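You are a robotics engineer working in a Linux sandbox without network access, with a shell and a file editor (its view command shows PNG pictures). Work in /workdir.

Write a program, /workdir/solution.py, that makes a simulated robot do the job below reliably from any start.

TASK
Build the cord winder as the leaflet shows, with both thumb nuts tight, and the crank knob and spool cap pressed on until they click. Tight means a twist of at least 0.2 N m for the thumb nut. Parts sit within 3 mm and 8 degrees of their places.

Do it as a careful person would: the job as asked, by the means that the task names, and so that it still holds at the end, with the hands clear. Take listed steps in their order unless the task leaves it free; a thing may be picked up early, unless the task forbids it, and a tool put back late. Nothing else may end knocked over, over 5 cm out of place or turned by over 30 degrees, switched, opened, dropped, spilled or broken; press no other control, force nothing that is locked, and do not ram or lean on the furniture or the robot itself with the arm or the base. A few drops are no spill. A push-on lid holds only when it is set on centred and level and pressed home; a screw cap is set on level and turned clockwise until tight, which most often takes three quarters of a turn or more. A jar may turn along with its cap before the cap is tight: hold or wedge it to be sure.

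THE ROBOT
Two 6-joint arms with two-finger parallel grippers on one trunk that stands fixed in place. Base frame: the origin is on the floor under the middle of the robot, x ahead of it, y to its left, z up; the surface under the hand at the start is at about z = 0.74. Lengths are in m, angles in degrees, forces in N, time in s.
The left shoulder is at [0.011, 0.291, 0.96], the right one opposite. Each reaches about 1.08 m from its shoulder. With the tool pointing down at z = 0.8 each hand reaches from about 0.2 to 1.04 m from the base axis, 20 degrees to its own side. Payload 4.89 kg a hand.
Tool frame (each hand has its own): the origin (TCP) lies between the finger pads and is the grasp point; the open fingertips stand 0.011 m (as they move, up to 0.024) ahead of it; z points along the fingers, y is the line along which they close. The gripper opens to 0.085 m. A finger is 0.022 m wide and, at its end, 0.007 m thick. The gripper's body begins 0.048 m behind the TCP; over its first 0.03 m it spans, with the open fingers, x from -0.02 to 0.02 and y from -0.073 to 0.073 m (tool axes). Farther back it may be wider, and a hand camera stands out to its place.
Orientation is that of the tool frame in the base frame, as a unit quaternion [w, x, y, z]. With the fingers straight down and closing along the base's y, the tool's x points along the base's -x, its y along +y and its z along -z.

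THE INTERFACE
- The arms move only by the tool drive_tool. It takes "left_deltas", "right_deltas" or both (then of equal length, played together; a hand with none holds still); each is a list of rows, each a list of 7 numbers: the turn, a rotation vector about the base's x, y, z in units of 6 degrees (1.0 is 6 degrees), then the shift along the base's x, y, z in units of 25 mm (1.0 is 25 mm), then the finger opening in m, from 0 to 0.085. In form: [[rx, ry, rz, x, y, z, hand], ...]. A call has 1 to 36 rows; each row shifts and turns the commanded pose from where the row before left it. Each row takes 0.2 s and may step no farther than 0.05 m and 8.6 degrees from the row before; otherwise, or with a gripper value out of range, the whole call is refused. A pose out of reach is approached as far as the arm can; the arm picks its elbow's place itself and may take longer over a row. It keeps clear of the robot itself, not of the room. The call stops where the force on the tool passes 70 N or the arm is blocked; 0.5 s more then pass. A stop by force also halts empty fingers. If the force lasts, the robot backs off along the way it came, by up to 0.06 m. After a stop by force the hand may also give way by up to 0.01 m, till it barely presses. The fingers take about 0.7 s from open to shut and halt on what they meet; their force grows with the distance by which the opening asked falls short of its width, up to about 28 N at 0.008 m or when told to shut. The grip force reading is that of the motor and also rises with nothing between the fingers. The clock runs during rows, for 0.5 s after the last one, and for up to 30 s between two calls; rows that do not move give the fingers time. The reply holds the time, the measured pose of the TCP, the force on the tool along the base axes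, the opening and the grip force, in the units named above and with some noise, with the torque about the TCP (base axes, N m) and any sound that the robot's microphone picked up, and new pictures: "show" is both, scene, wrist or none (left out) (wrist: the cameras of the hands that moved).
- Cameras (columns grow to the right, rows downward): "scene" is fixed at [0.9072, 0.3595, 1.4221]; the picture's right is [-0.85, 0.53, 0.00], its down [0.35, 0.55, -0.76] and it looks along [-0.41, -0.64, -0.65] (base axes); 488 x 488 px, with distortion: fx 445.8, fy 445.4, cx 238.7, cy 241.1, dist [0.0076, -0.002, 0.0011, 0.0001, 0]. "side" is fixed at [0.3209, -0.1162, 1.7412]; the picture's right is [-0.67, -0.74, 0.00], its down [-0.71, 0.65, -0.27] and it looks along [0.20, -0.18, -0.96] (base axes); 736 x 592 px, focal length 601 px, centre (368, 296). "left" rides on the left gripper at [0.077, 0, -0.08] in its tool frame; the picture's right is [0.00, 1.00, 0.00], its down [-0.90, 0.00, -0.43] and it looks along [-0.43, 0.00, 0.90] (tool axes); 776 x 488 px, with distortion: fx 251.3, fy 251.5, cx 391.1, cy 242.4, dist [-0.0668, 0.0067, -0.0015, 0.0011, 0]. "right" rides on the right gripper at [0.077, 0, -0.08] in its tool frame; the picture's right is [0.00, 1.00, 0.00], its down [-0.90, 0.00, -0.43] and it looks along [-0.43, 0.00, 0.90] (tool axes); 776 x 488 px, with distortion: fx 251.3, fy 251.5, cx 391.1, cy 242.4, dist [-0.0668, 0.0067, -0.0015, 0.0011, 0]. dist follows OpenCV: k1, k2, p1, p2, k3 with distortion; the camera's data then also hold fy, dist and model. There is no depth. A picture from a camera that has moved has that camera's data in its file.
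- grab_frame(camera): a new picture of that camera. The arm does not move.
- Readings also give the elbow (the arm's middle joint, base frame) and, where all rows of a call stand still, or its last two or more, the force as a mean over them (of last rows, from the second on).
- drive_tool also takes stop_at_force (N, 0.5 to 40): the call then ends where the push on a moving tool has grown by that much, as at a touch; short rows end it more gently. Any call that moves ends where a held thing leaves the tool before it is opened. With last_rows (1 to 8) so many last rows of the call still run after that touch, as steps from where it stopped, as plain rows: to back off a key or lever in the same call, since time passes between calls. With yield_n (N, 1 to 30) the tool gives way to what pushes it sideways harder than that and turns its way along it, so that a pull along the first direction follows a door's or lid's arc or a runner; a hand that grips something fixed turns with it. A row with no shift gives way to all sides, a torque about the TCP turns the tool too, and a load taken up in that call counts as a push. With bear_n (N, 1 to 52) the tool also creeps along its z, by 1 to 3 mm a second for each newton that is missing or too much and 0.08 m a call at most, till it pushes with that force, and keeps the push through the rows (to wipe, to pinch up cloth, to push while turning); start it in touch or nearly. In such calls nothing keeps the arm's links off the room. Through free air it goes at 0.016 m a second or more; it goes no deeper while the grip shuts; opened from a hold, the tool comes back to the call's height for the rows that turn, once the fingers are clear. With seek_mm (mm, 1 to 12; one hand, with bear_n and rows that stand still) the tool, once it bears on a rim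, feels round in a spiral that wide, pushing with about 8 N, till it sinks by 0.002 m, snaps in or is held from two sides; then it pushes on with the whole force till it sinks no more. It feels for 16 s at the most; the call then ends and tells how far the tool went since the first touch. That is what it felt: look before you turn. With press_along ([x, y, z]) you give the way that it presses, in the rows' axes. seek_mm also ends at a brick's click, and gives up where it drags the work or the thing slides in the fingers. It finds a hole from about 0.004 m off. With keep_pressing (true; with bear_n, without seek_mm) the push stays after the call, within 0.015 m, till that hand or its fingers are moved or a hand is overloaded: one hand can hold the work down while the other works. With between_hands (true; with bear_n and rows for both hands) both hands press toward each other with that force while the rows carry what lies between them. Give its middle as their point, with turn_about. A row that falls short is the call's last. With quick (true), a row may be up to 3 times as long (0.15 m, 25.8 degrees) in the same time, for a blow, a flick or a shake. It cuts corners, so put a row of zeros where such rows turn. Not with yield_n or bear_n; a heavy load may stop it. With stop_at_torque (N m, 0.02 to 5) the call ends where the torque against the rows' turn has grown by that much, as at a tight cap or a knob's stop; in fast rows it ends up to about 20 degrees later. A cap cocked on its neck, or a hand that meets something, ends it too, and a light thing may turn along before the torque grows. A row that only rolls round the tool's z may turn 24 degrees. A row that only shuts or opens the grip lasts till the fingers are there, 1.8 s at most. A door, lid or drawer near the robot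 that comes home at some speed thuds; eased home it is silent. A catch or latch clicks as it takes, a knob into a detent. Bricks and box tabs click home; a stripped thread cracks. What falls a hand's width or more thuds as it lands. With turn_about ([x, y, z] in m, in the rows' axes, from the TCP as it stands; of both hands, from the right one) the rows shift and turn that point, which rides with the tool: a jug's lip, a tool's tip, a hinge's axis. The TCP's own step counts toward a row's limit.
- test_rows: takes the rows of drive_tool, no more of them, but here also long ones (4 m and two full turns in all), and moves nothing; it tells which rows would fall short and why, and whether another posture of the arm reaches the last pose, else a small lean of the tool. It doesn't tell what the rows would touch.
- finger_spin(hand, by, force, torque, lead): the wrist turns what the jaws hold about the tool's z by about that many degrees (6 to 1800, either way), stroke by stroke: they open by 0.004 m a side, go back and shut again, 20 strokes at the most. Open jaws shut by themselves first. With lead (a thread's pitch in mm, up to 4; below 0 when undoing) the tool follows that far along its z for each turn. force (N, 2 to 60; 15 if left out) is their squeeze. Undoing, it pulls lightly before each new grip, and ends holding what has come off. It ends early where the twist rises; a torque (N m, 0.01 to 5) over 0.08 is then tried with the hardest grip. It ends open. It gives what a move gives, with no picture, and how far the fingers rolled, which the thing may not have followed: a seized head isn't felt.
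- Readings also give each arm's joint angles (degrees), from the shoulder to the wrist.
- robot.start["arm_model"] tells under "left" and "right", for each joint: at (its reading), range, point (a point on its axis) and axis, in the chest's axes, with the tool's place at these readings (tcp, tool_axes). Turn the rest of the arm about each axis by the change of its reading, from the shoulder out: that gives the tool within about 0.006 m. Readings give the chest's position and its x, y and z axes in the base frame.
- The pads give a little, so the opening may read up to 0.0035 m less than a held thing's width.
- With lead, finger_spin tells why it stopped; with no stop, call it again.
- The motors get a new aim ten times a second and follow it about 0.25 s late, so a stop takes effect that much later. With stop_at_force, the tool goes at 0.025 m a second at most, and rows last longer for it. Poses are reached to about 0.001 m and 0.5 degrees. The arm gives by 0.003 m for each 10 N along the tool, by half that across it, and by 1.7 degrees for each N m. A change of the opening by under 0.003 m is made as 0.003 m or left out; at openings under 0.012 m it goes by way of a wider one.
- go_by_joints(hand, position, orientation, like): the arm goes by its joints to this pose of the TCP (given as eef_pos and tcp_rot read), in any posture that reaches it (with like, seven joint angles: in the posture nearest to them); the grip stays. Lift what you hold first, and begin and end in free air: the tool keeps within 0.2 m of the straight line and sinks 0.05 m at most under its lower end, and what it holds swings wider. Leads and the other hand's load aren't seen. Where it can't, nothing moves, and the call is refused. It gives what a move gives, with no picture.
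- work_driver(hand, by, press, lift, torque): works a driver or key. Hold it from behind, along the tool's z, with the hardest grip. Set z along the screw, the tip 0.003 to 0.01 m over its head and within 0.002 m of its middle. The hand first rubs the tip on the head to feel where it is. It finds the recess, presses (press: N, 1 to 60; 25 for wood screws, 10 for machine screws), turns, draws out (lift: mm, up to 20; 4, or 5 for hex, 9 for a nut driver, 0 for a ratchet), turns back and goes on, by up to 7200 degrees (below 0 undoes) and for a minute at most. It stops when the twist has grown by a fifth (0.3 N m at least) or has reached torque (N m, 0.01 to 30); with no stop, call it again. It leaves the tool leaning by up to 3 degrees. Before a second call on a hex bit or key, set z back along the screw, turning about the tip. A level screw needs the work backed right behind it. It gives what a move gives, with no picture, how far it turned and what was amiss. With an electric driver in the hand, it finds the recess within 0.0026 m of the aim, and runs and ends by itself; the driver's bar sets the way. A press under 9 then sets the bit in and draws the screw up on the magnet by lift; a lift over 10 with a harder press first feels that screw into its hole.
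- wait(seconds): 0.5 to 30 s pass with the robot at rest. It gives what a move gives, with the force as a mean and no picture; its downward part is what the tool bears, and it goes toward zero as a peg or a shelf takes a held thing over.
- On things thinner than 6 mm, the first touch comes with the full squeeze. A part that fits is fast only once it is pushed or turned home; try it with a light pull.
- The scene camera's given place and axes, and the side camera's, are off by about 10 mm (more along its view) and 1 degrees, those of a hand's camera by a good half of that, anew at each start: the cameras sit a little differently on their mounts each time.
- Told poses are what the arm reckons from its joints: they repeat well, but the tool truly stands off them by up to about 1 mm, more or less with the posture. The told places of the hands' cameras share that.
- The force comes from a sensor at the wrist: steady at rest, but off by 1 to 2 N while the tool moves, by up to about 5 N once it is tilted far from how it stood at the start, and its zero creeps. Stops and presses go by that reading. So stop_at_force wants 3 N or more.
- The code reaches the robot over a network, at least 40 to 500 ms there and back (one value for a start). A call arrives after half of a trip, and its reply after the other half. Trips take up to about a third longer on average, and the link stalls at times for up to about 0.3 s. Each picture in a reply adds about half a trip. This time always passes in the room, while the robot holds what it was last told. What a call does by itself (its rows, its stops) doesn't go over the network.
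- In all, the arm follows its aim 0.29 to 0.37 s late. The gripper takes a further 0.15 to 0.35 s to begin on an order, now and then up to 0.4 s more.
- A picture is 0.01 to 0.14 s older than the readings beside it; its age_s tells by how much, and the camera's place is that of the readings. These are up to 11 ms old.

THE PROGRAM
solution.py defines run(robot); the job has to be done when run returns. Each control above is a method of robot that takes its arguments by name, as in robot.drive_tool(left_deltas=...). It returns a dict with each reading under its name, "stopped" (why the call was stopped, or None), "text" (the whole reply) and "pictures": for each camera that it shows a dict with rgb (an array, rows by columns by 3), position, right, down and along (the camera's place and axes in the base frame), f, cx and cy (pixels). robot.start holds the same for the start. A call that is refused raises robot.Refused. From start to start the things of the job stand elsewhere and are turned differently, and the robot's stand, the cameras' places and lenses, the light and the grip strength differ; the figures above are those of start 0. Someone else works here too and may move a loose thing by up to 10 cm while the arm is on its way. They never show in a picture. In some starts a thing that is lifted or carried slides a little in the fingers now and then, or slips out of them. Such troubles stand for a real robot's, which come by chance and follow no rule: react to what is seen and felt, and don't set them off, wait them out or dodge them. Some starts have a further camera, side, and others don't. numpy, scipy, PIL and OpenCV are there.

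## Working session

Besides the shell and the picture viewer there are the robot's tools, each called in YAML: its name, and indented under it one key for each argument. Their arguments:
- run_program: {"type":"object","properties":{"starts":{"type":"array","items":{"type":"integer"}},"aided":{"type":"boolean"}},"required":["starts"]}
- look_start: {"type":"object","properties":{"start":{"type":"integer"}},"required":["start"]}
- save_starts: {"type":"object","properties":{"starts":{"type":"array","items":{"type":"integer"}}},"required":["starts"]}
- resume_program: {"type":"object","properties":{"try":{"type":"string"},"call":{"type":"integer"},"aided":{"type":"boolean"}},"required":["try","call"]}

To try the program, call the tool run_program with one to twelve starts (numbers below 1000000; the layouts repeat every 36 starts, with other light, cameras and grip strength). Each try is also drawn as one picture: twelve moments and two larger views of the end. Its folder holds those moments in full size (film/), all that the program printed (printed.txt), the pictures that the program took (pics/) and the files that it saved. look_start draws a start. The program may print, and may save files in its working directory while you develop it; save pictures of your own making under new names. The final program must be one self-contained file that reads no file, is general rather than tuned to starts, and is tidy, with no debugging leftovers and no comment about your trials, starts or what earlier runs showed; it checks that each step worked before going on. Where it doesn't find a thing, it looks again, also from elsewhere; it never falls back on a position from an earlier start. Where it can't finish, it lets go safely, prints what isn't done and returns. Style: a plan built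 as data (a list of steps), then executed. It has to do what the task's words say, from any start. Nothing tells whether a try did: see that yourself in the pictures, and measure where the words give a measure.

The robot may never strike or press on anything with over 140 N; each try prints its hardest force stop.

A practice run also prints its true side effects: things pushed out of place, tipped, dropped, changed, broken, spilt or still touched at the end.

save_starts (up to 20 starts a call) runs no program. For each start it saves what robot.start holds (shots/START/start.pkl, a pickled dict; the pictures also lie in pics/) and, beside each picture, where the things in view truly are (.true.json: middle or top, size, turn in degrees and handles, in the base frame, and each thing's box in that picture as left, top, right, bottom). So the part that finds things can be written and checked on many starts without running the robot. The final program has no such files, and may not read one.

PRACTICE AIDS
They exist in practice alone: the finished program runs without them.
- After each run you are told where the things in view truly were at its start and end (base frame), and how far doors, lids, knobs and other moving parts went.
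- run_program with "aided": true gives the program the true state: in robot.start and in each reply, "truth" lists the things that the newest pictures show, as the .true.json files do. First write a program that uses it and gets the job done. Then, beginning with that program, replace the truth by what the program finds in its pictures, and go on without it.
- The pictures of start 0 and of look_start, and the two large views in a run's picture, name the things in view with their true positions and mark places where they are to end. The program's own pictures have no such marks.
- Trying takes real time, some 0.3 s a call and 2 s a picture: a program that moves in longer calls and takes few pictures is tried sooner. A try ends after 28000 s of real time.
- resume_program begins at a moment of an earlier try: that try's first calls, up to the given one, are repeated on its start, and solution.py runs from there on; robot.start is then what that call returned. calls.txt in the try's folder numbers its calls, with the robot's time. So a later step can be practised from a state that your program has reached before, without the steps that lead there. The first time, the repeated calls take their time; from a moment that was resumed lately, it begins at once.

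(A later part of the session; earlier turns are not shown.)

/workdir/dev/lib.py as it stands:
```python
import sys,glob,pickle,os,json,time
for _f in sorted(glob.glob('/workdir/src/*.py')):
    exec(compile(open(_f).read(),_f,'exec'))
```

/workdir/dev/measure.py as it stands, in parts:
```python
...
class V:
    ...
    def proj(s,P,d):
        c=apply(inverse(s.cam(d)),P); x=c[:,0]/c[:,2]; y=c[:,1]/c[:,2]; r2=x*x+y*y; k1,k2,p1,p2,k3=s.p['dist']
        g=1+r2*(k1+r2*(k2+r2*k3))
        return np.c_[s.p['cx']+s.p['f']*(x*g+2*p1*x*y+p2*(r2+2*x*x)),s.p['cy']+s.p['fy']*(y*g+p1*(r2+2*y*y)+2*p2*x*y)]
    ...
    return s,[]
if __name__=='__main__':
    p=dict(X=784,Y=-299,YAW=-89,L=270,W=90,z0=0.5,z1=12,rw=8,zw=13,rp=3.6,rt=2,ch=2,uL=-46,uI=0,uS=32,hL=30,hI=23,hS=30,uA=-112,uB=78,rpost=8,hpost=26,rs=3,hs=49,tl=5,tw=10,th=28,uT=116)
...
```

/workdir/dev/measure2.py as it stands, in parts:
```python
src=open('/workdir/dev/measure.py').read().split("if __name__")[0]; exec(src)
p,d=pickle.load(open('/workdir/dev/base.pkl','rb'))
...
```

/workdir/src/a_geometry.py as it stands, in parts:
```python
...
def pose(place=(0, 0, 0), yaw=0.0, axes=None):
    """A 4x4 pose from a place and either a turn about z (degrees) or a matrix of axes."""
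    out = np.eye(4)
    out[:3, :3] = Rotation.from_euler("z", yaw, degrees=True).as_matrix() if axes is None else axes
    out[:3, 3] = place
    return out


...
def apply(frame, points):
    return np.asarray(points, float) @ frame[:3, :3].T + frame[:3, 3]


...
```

View /tmp/a.png

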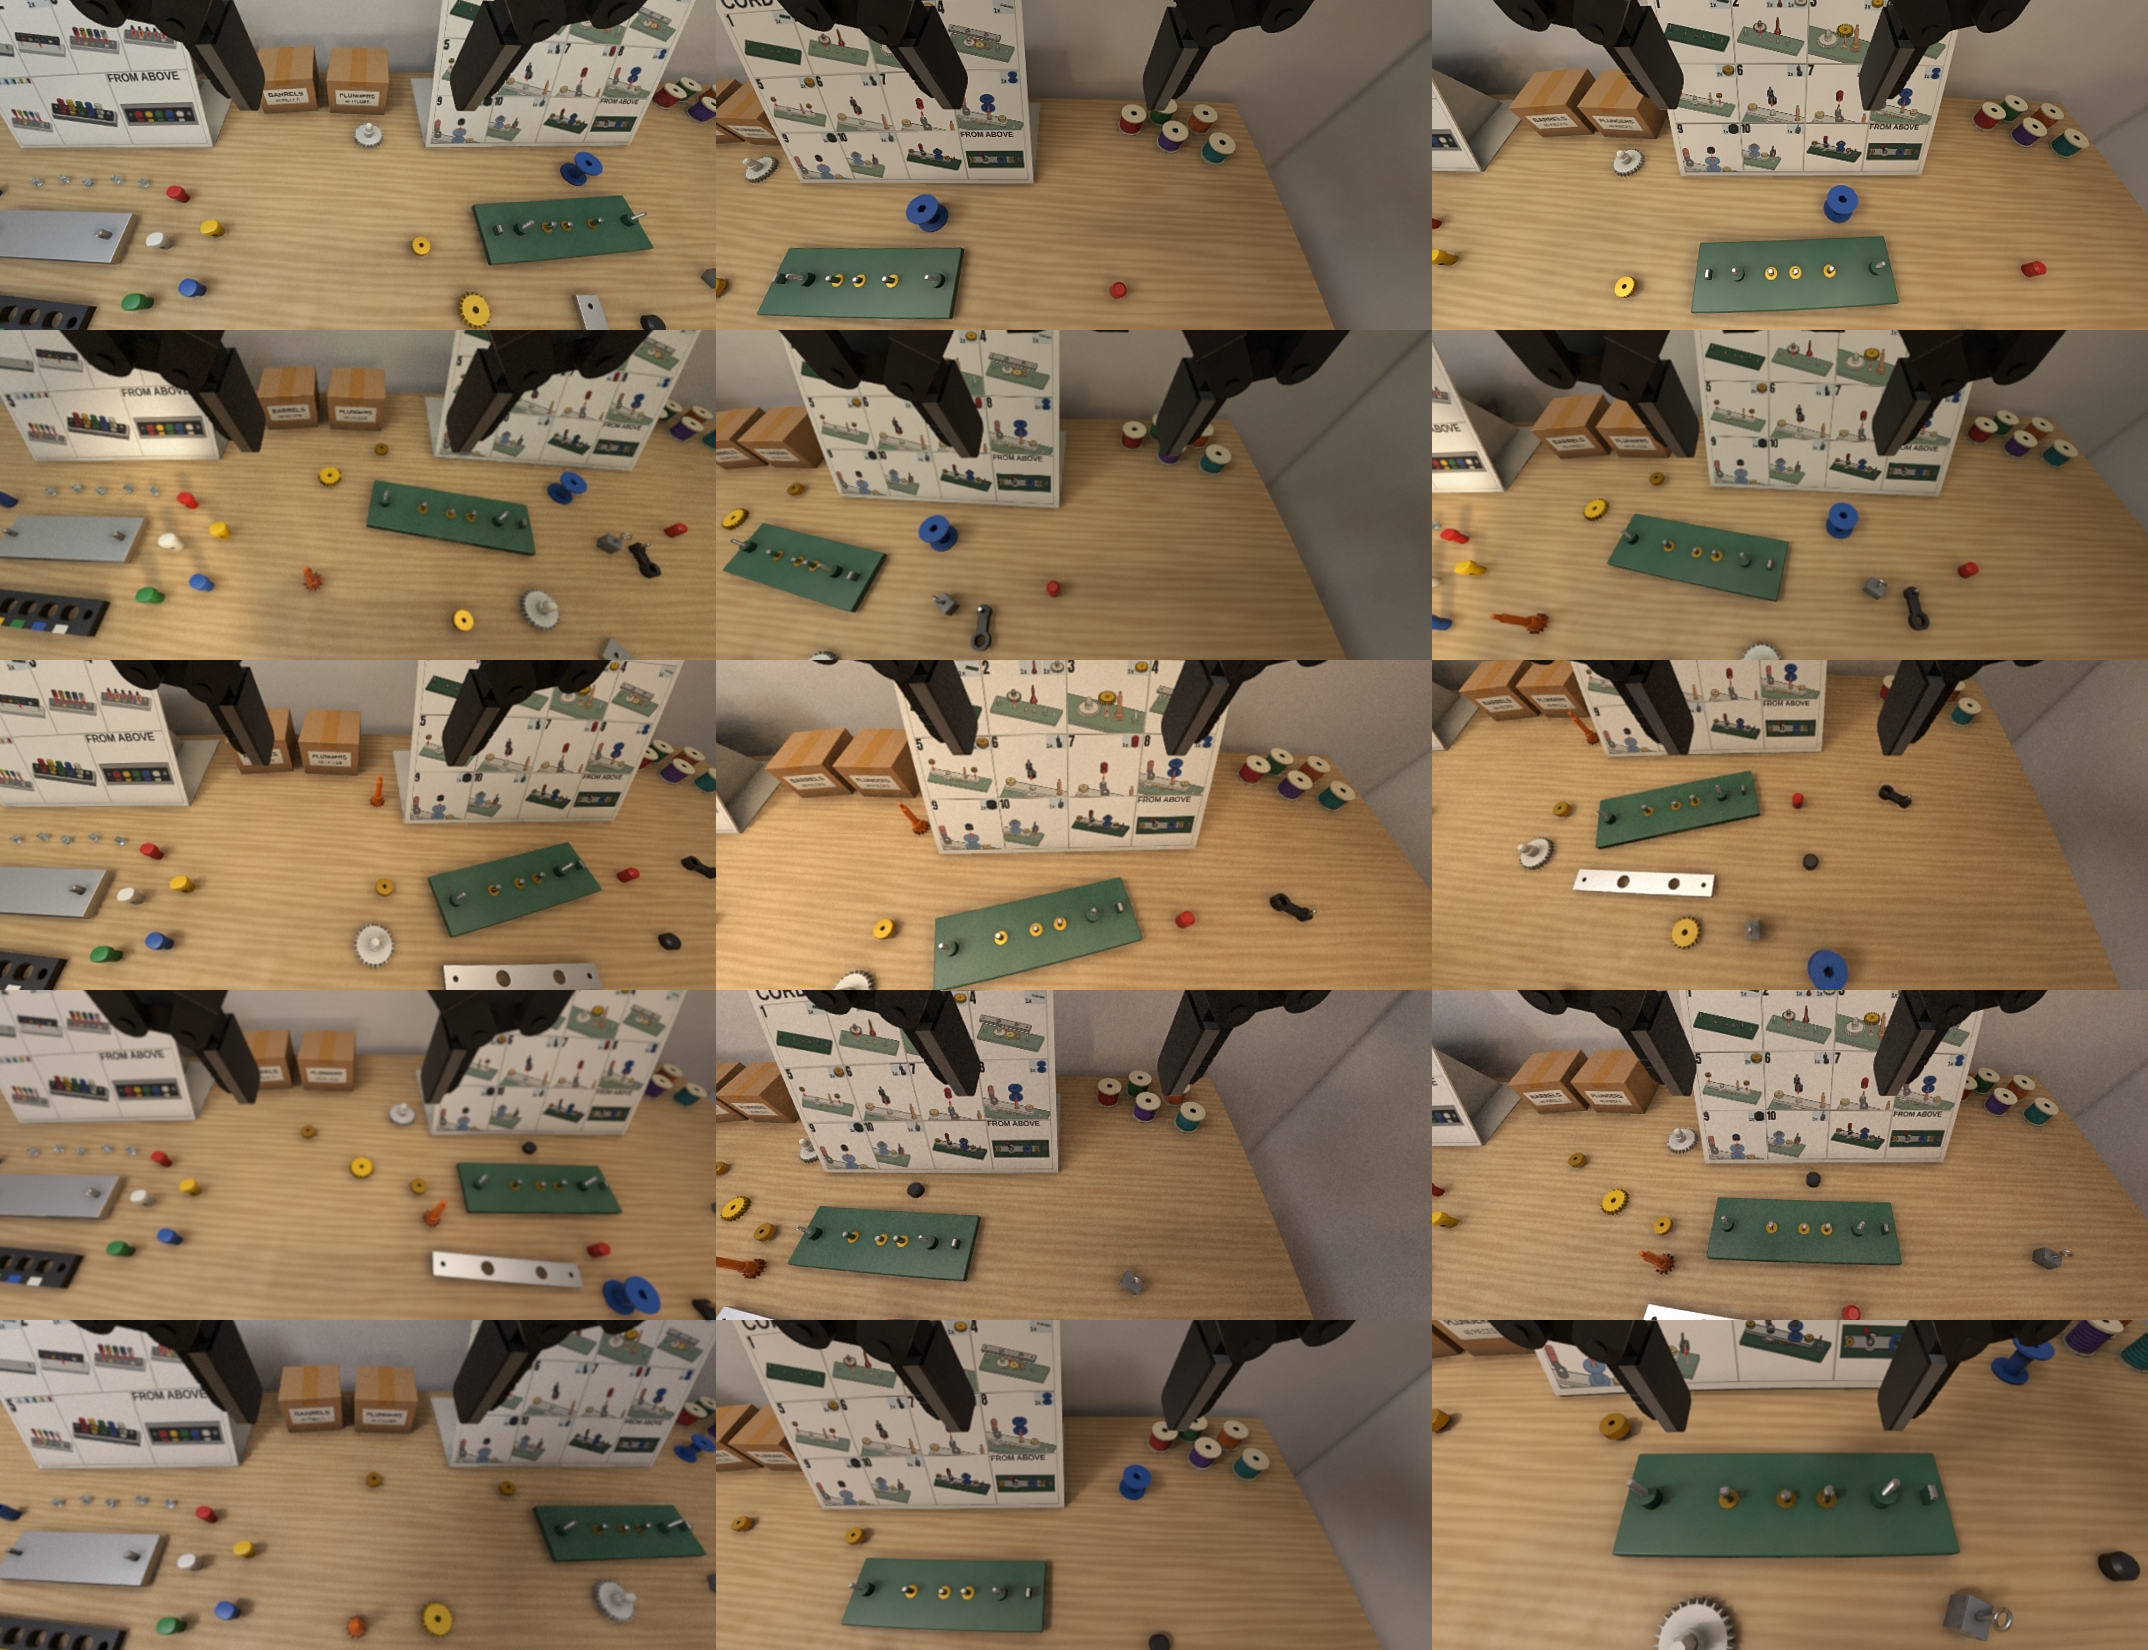

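```bash
cd /workdir; cat > dev/explore3.py <<'E'
import numpy as np, cv2, pickle, time, os
from scipy.spatial.transform import Rotation as Rot
def R_of(q): return Rot.from_quat([q[1],q[2],q[3],q[0]]).as_matrix()
def down(yaw=0,pitch=0):
    return Rot.from_euler('z',yaw,degrees=True).as_matrix()@Rot.from_euler('y',-pitch,degrees=True).as_matrix()@np.diag([-1.,1,-1])
def run(robot):
    S={'r':robot.start}; log=[]
    C={h:(np.array(robot.start[h+'_eef_pos']),R_of(robot.start[h+'_tcp_rot'])) for h in ('left','right')}
    def move(h,p,R,w=0.085,step=0.045,tail=1,say=True,**k):
        p0,R0=C[h]
        d=np.array(p)-p0; rv=Rot.from_matrix(R@R0.T).as_rotvec(degrees=True)
        n=int(max(1,np.ceil(np.linalg.norm(d)/step),np.ceil(np.linalg.norm(rv)/8.5)))
        rows=[list(rv/n/6)+list(d/n/0.025)+[w]]*n+[[0]*6+[w]]*tail
        S['r']=r=robot.drive_tool(**{h+'_deltas':rows},**k); C[h]=(np.array(p),R)
        if say: print(np.round((np.array(r[h+'_eef_pos'])-p)*1000,1),r['stopped'] or '',end=' ')
        return r
    p=np.array([0.66,-0.36,0.86])
    move('right',p,down())
    for ax in range(3):
        print('\naxis',ax)
        for i in range(9):
            p=p+np.eye(3)[ax]*0.0002*(1 if i<6 else -1); move('right',p,down())
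    print('\nz 5mm')
    for i in range(5):
        p=p-[0,0,0.005]; move('right',p,down())
    p=np.array([0.62,-0.33,0.80]); p[1]=-0.5; move('right',p+[0,0,.06],down()); move('right',p,down(),w=0,tail=4)
    r=move('right',p-[0,0,0.045],down(),w=0,step=0.0015,stop_at_force=4); print('\n',r['right_eef_pos'],r['right_force'],r['clock'],r['text'][:300])
    r=robot.wait(seconds=0.5); print(r['right_eef_pos'],r['right_mean force'])
    for k in range(3):
        r=robot.drive_tool(right_deltas=[[0,0,0,0,0,-0.02,0],[0]*7,[0]*7]); print(r['right_eef_pos'],r['right_mean force'])
    r=robot.drive_tool(right_deltas=[[0,0,0,0,0,0.4,0],[0]*7,[0]*7]); print(r['right_eef_pos'],r['right_mean force'],r['clock'])
    r=robot.drive_tool(right_deltas=[[0]*7]*10,bear_n=6); print(r['right_eef_pos'],r['right_force'],r['clock'],r['stopped'],r['text'][:300])
    r=robot.drive_tool(right_deltas=[[0]*7]*2); print(r['right_eef_pos'],r['right_mean force'],r['clock'])
    C['right']=(np.array(r['right_eef_pos']),down())
    move('right',(0.62,-0.5,0.9),down())
    R=down(-90,64.5)
    move('left',(0.62,0.0,0.95),down(-90,0)); move('left',np.array([0.62,0.10,0.96])-R@[0.0765,0,-0.08],R)
    for yaw,w in ((90,0.085),(90,0.05),(90,0.03),(90,0.012),(0,0.03)):
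        r=move('right',(0.62,-0.17,0.90),down(yaw),w=w,tail=5)
        log.append((r,robot.grab_frame(camera='left')))
    pickle.dump(log,open('log.pkl','wb'))
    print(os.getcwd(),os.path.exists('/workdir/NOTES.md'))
E
cp dev/explore3.py solution.py
```

```text
(no output)
```

run_program:
  starts: [0]

```text
start 0: the program ran to its end; ended at 91 s after 56 calls; force stops 0; side effects: none; picture: runs/006_start0/film.png
truly, at the start (base frame, m): winder base middle [0.784, -0.299, 0.764], turned -89.0 degrees; large gear middle [0.496, -0.023, 0.758], turned -17.0 degrees; idler gear middle [0.676, -0.016, 0.745], turned -44.0 degrees; spindle gear middle [0.81, -0.112, 0.778], turned 169.0 degrees; gear bridge middle [0.53, -0.341, 0.745], turned 47.0 degrees; crank middle [0.689, -0.465, 0.755], turned 19.0 degrees; empty spool middle [0.543, -0.602, 0.76], turned -107.0 degrees; cord guide middle [0.541, -0.473, 0.766], turned -20.0 degrees; thumb nut middle [0.583, -0.121, 0.747], turned 88.0 degrees; thumb nut middle [0.642, 0.078, 0.747], turned -177.0 degrees; crank knob middle [0.64, -0.239, 0.754], turned 179.0 degrees; spool cap middle [0.685, -0.258, 0.747], turned 8.0 degrees; blue lock plunger middle [0.625, 0.295, 0.756], turned -108.0 degrees; yellow lock plunger middle [0.705, 0.29, 0.756], turned -75.0 degrees; green lock plunger middle [0.605, 0.365, 0.756], turned -84.0 degrees; white lock plunger middle [0.685, 0.365, 0.756], turned -80.0 degrees
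truly, at the end (base frame, m): winder base middle [0.784, -0.299, 0.764], turned -89.0 degrees; large gear middle [0.496, -0.023, 0.758], turned -17.0 degrees; idler gear middle [0.676, -0.016, 0.745], turned -44.0 degrees; spindle gear middle [0.81, -0.112, 0.778], turned 169.0 degrees; gear bridge middle [0.53, -0.341, 0.745], turned 47.0 degrees; crank middle [0.689, -0.465, 0.755], turned 19.0 degrees; empty spool middle [0.543, -0.602, 0.76], turned -107.0 degrees; cord guide middle [0.541, -0.473, 0.766], turned -20.0 degrees; thumb nut middle [0.583, -0.121, 0.747], turned 88.0 degrees; thumb nut middle [0.642, 0.078, 0.747], turned -177.0 degrees; crank knob middle [0.64, -0.239, 0.754], turned 179.0 degrees; spool cap middle [0.685, -0.258, 0.747], turned 8.0 degrees; leaflet middle [0.948, -0.263, 0.873], turned -91.0 degrees; blue lock plunger middle [0.625, 0.295, 0.756], turned -108.0 degrees; yellow lock plunger middle [0.705, 0.29, 0.756], turned -75.0 degrees; plunger carton middle [0.995, 0.075, 0.782], turned -93.0 degrees
[-0.3  0.6  0.2]  
axis 0
[ 0.1 -0.3  0.5]  [-0.1 -0.2  0.5]  [-0.3 -0.2  0.5]  [0.1 0.7 0.2]  [0.  0.7 0.2]  [-0.2  0.7  0.2]  [0.  0.7 0.2]  [0.2 0.7 0.2]  [0.4 0.7 0.2]  
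axis 1
[0.4 0.5 0.2]  [0.4 0.3 0.2]  [0.4 0.1 0.2]  [ 0.4 -0.1  0.2]  [ 0.4 -0.3  0.2]  [0.1 0.5 0.4]  [0.2 0.6 0.3]  [0.2 0.8 0.3]  [-0.5  0.2  0.2]  
axis 2
[-0.5  0.3  0. ]  [-0.5  0.3 -0.2]  [-0.5  0.3 -0.4]  [-0.3  0.2  0.6]  [-0.3  0.2  0.3]  [-0.3  0.2  0.1]  [-0.3  0.2  0.3]  [-0.3  0.2  0.5]  [-0.3  0.2  0.7]  
z 5mm
[-0.5  0.4  0.6]  [-0.6  0.3  0.6]  [-0.2  0.2  0.3]  [-0.1 -0.1  0. ]  [-0.2  0.1  0.1]  [-0.2  0.4  0.5]  [0.4 0.3 0.3]  [0.6 0.2 8.7] stopped in row 27 (right hand): the force on the tool changed by as much as was asked; the commanded pose now lies on the row's line, as far along as the tool got 
 [0.6206, -0.4998, 0.7637] [-0.9, 0.4, 0.6] 53.8 clock: 53.8
left_eef_pos: [0.6439, 0.057, 1.0131]
left_tcp_rot: [0.001, 0.002, 1.0, 0.0]
left_force: [0.0, -0.4, -0.7]
left_wrist_torque: [0.05, -0.01, 0.01]
left_width: 0.0852
left_grip_force: 0.1
left_joint angles: [20.6, 26.8, 0.0, 75.7, 102.5, 90.0, 20.4]
left_elbow: [0.237, 0.3461, 1.3391]
righ
[0.6206, -0.4998, 0.7637] [-0.97, 0.29, 0.22]
[0.6206, -0.4998, 0.7637] [-0.9, 0.26, 0.16]
[0.6206, -0.4998, 0.7637] [-1.41, 0.28, 2.6]
[0.6206, -0.4998, 0.7637] [-1.36, 0.26, 2.64]
[0.6205, -0.4997, 0.7717] [-1.16, -0.2, 0.15] 60.9
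[0.6203, -0.4996, 0.7638] [-1.5, 0.6, 4.8] 63.8 None clock: 63.8
left_eef_pos: [0.6438, 0.0571, 1.0132]
left_tcp_rot: [0.001, 0.002, 1.0, 0.0]
left_force: [0.3, -0.1, -0.4]
left_mean force: [-0.07, -0.27, -0.43]
left_wrist_torque: [0.01, 0.03, 0.0]
left_width: 0.0852
left_grip_force: 0.0
left_joint angles: [20.6, 26.8, 0.0, 75.7, 102.5, 90.0, 20.4]
le
[0.6203, -0.4996, 0.7638] [-1.75, 0.62, 4.81] 65.1
[-0.6  0.2 -2.4]  [ 0.2 -0.1  0.6]  [-0.3  0.1  0.8]  [-0.4 -0.1 -3.1]  [-0.4 -0.1 -3.1]  [-0.4 -0.1 -3.1]  [-0.4 -0.1 -3.1]  [-0.3 -0.2 -3. ]  /workdir/runs/006_start0 True
```

```bash
cd /workdir
python3 - <<'E'
src=open('/workdir/dev/measure.py').read().split("if __name__")[0]; exec(src)
log=pickle.load(open('runs/006_start0/log.pkl','rb'))
ims=[]
for r,f in log:
    v=V({**r,'pictures':f['pictures']},'left')
    q=r['right_tcp_rot']; T=pose(r['right_eef_pos'],axes=Rotation.from_quat([*q[1:],q[0]]).as_matrix())
    S=3; a,z=np.meshgrid(np.arange(-100,100,1/S),np.arange(-200,40,1/S))
    side=len(ims)==4
    P=np.c_[a.ravel(),0*a.ravel(),z.ravel()] if side else np.c_[0*a.ravel(),a.ravel(),z.ravel()]
    uv=v.proj(apply(T,P*MM),np.zeros(6)).reshape(*a.shape,2).astype(np.float32)
    im=cv2.remap(v.rgb[:,:,::-1],uv[...,0],uv[...,1],cv2.INTER_CUBIC); im=(255*(im/255.)**.55).astype(np.uint8)
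    for k in range(-200,41,20):
        cv2.line(im,(0,(k+200)*S),(600,(k+200)*S),(0,255,0),1); cv2.putText(im,str(k),(2,(k+200)*S-2),0,.5,(0,0,255))
        if abs(k)<=100: cv2.line(im,((k+100)*S,0),((k+100)*S,720),(0,255,0),1); cv2.putText(im,str(k),((k+100)*S+2,715),0,.5,(0,0,255))
    for k in (60,80): cv2.line(im,((k+100)*S,0),((k+100)*S,720),(0,255,0),1)
    ims.append(im)
cv2.imwrite('/tmp/a.png',np.vstack([np.hstack(ims[:3]),np.hstack(ims[3:]+[cv2.resize(v.rgb[::-1,::-1,::-1][:,185:591],(600,720))])]))
E
```

```text
(no output)
```

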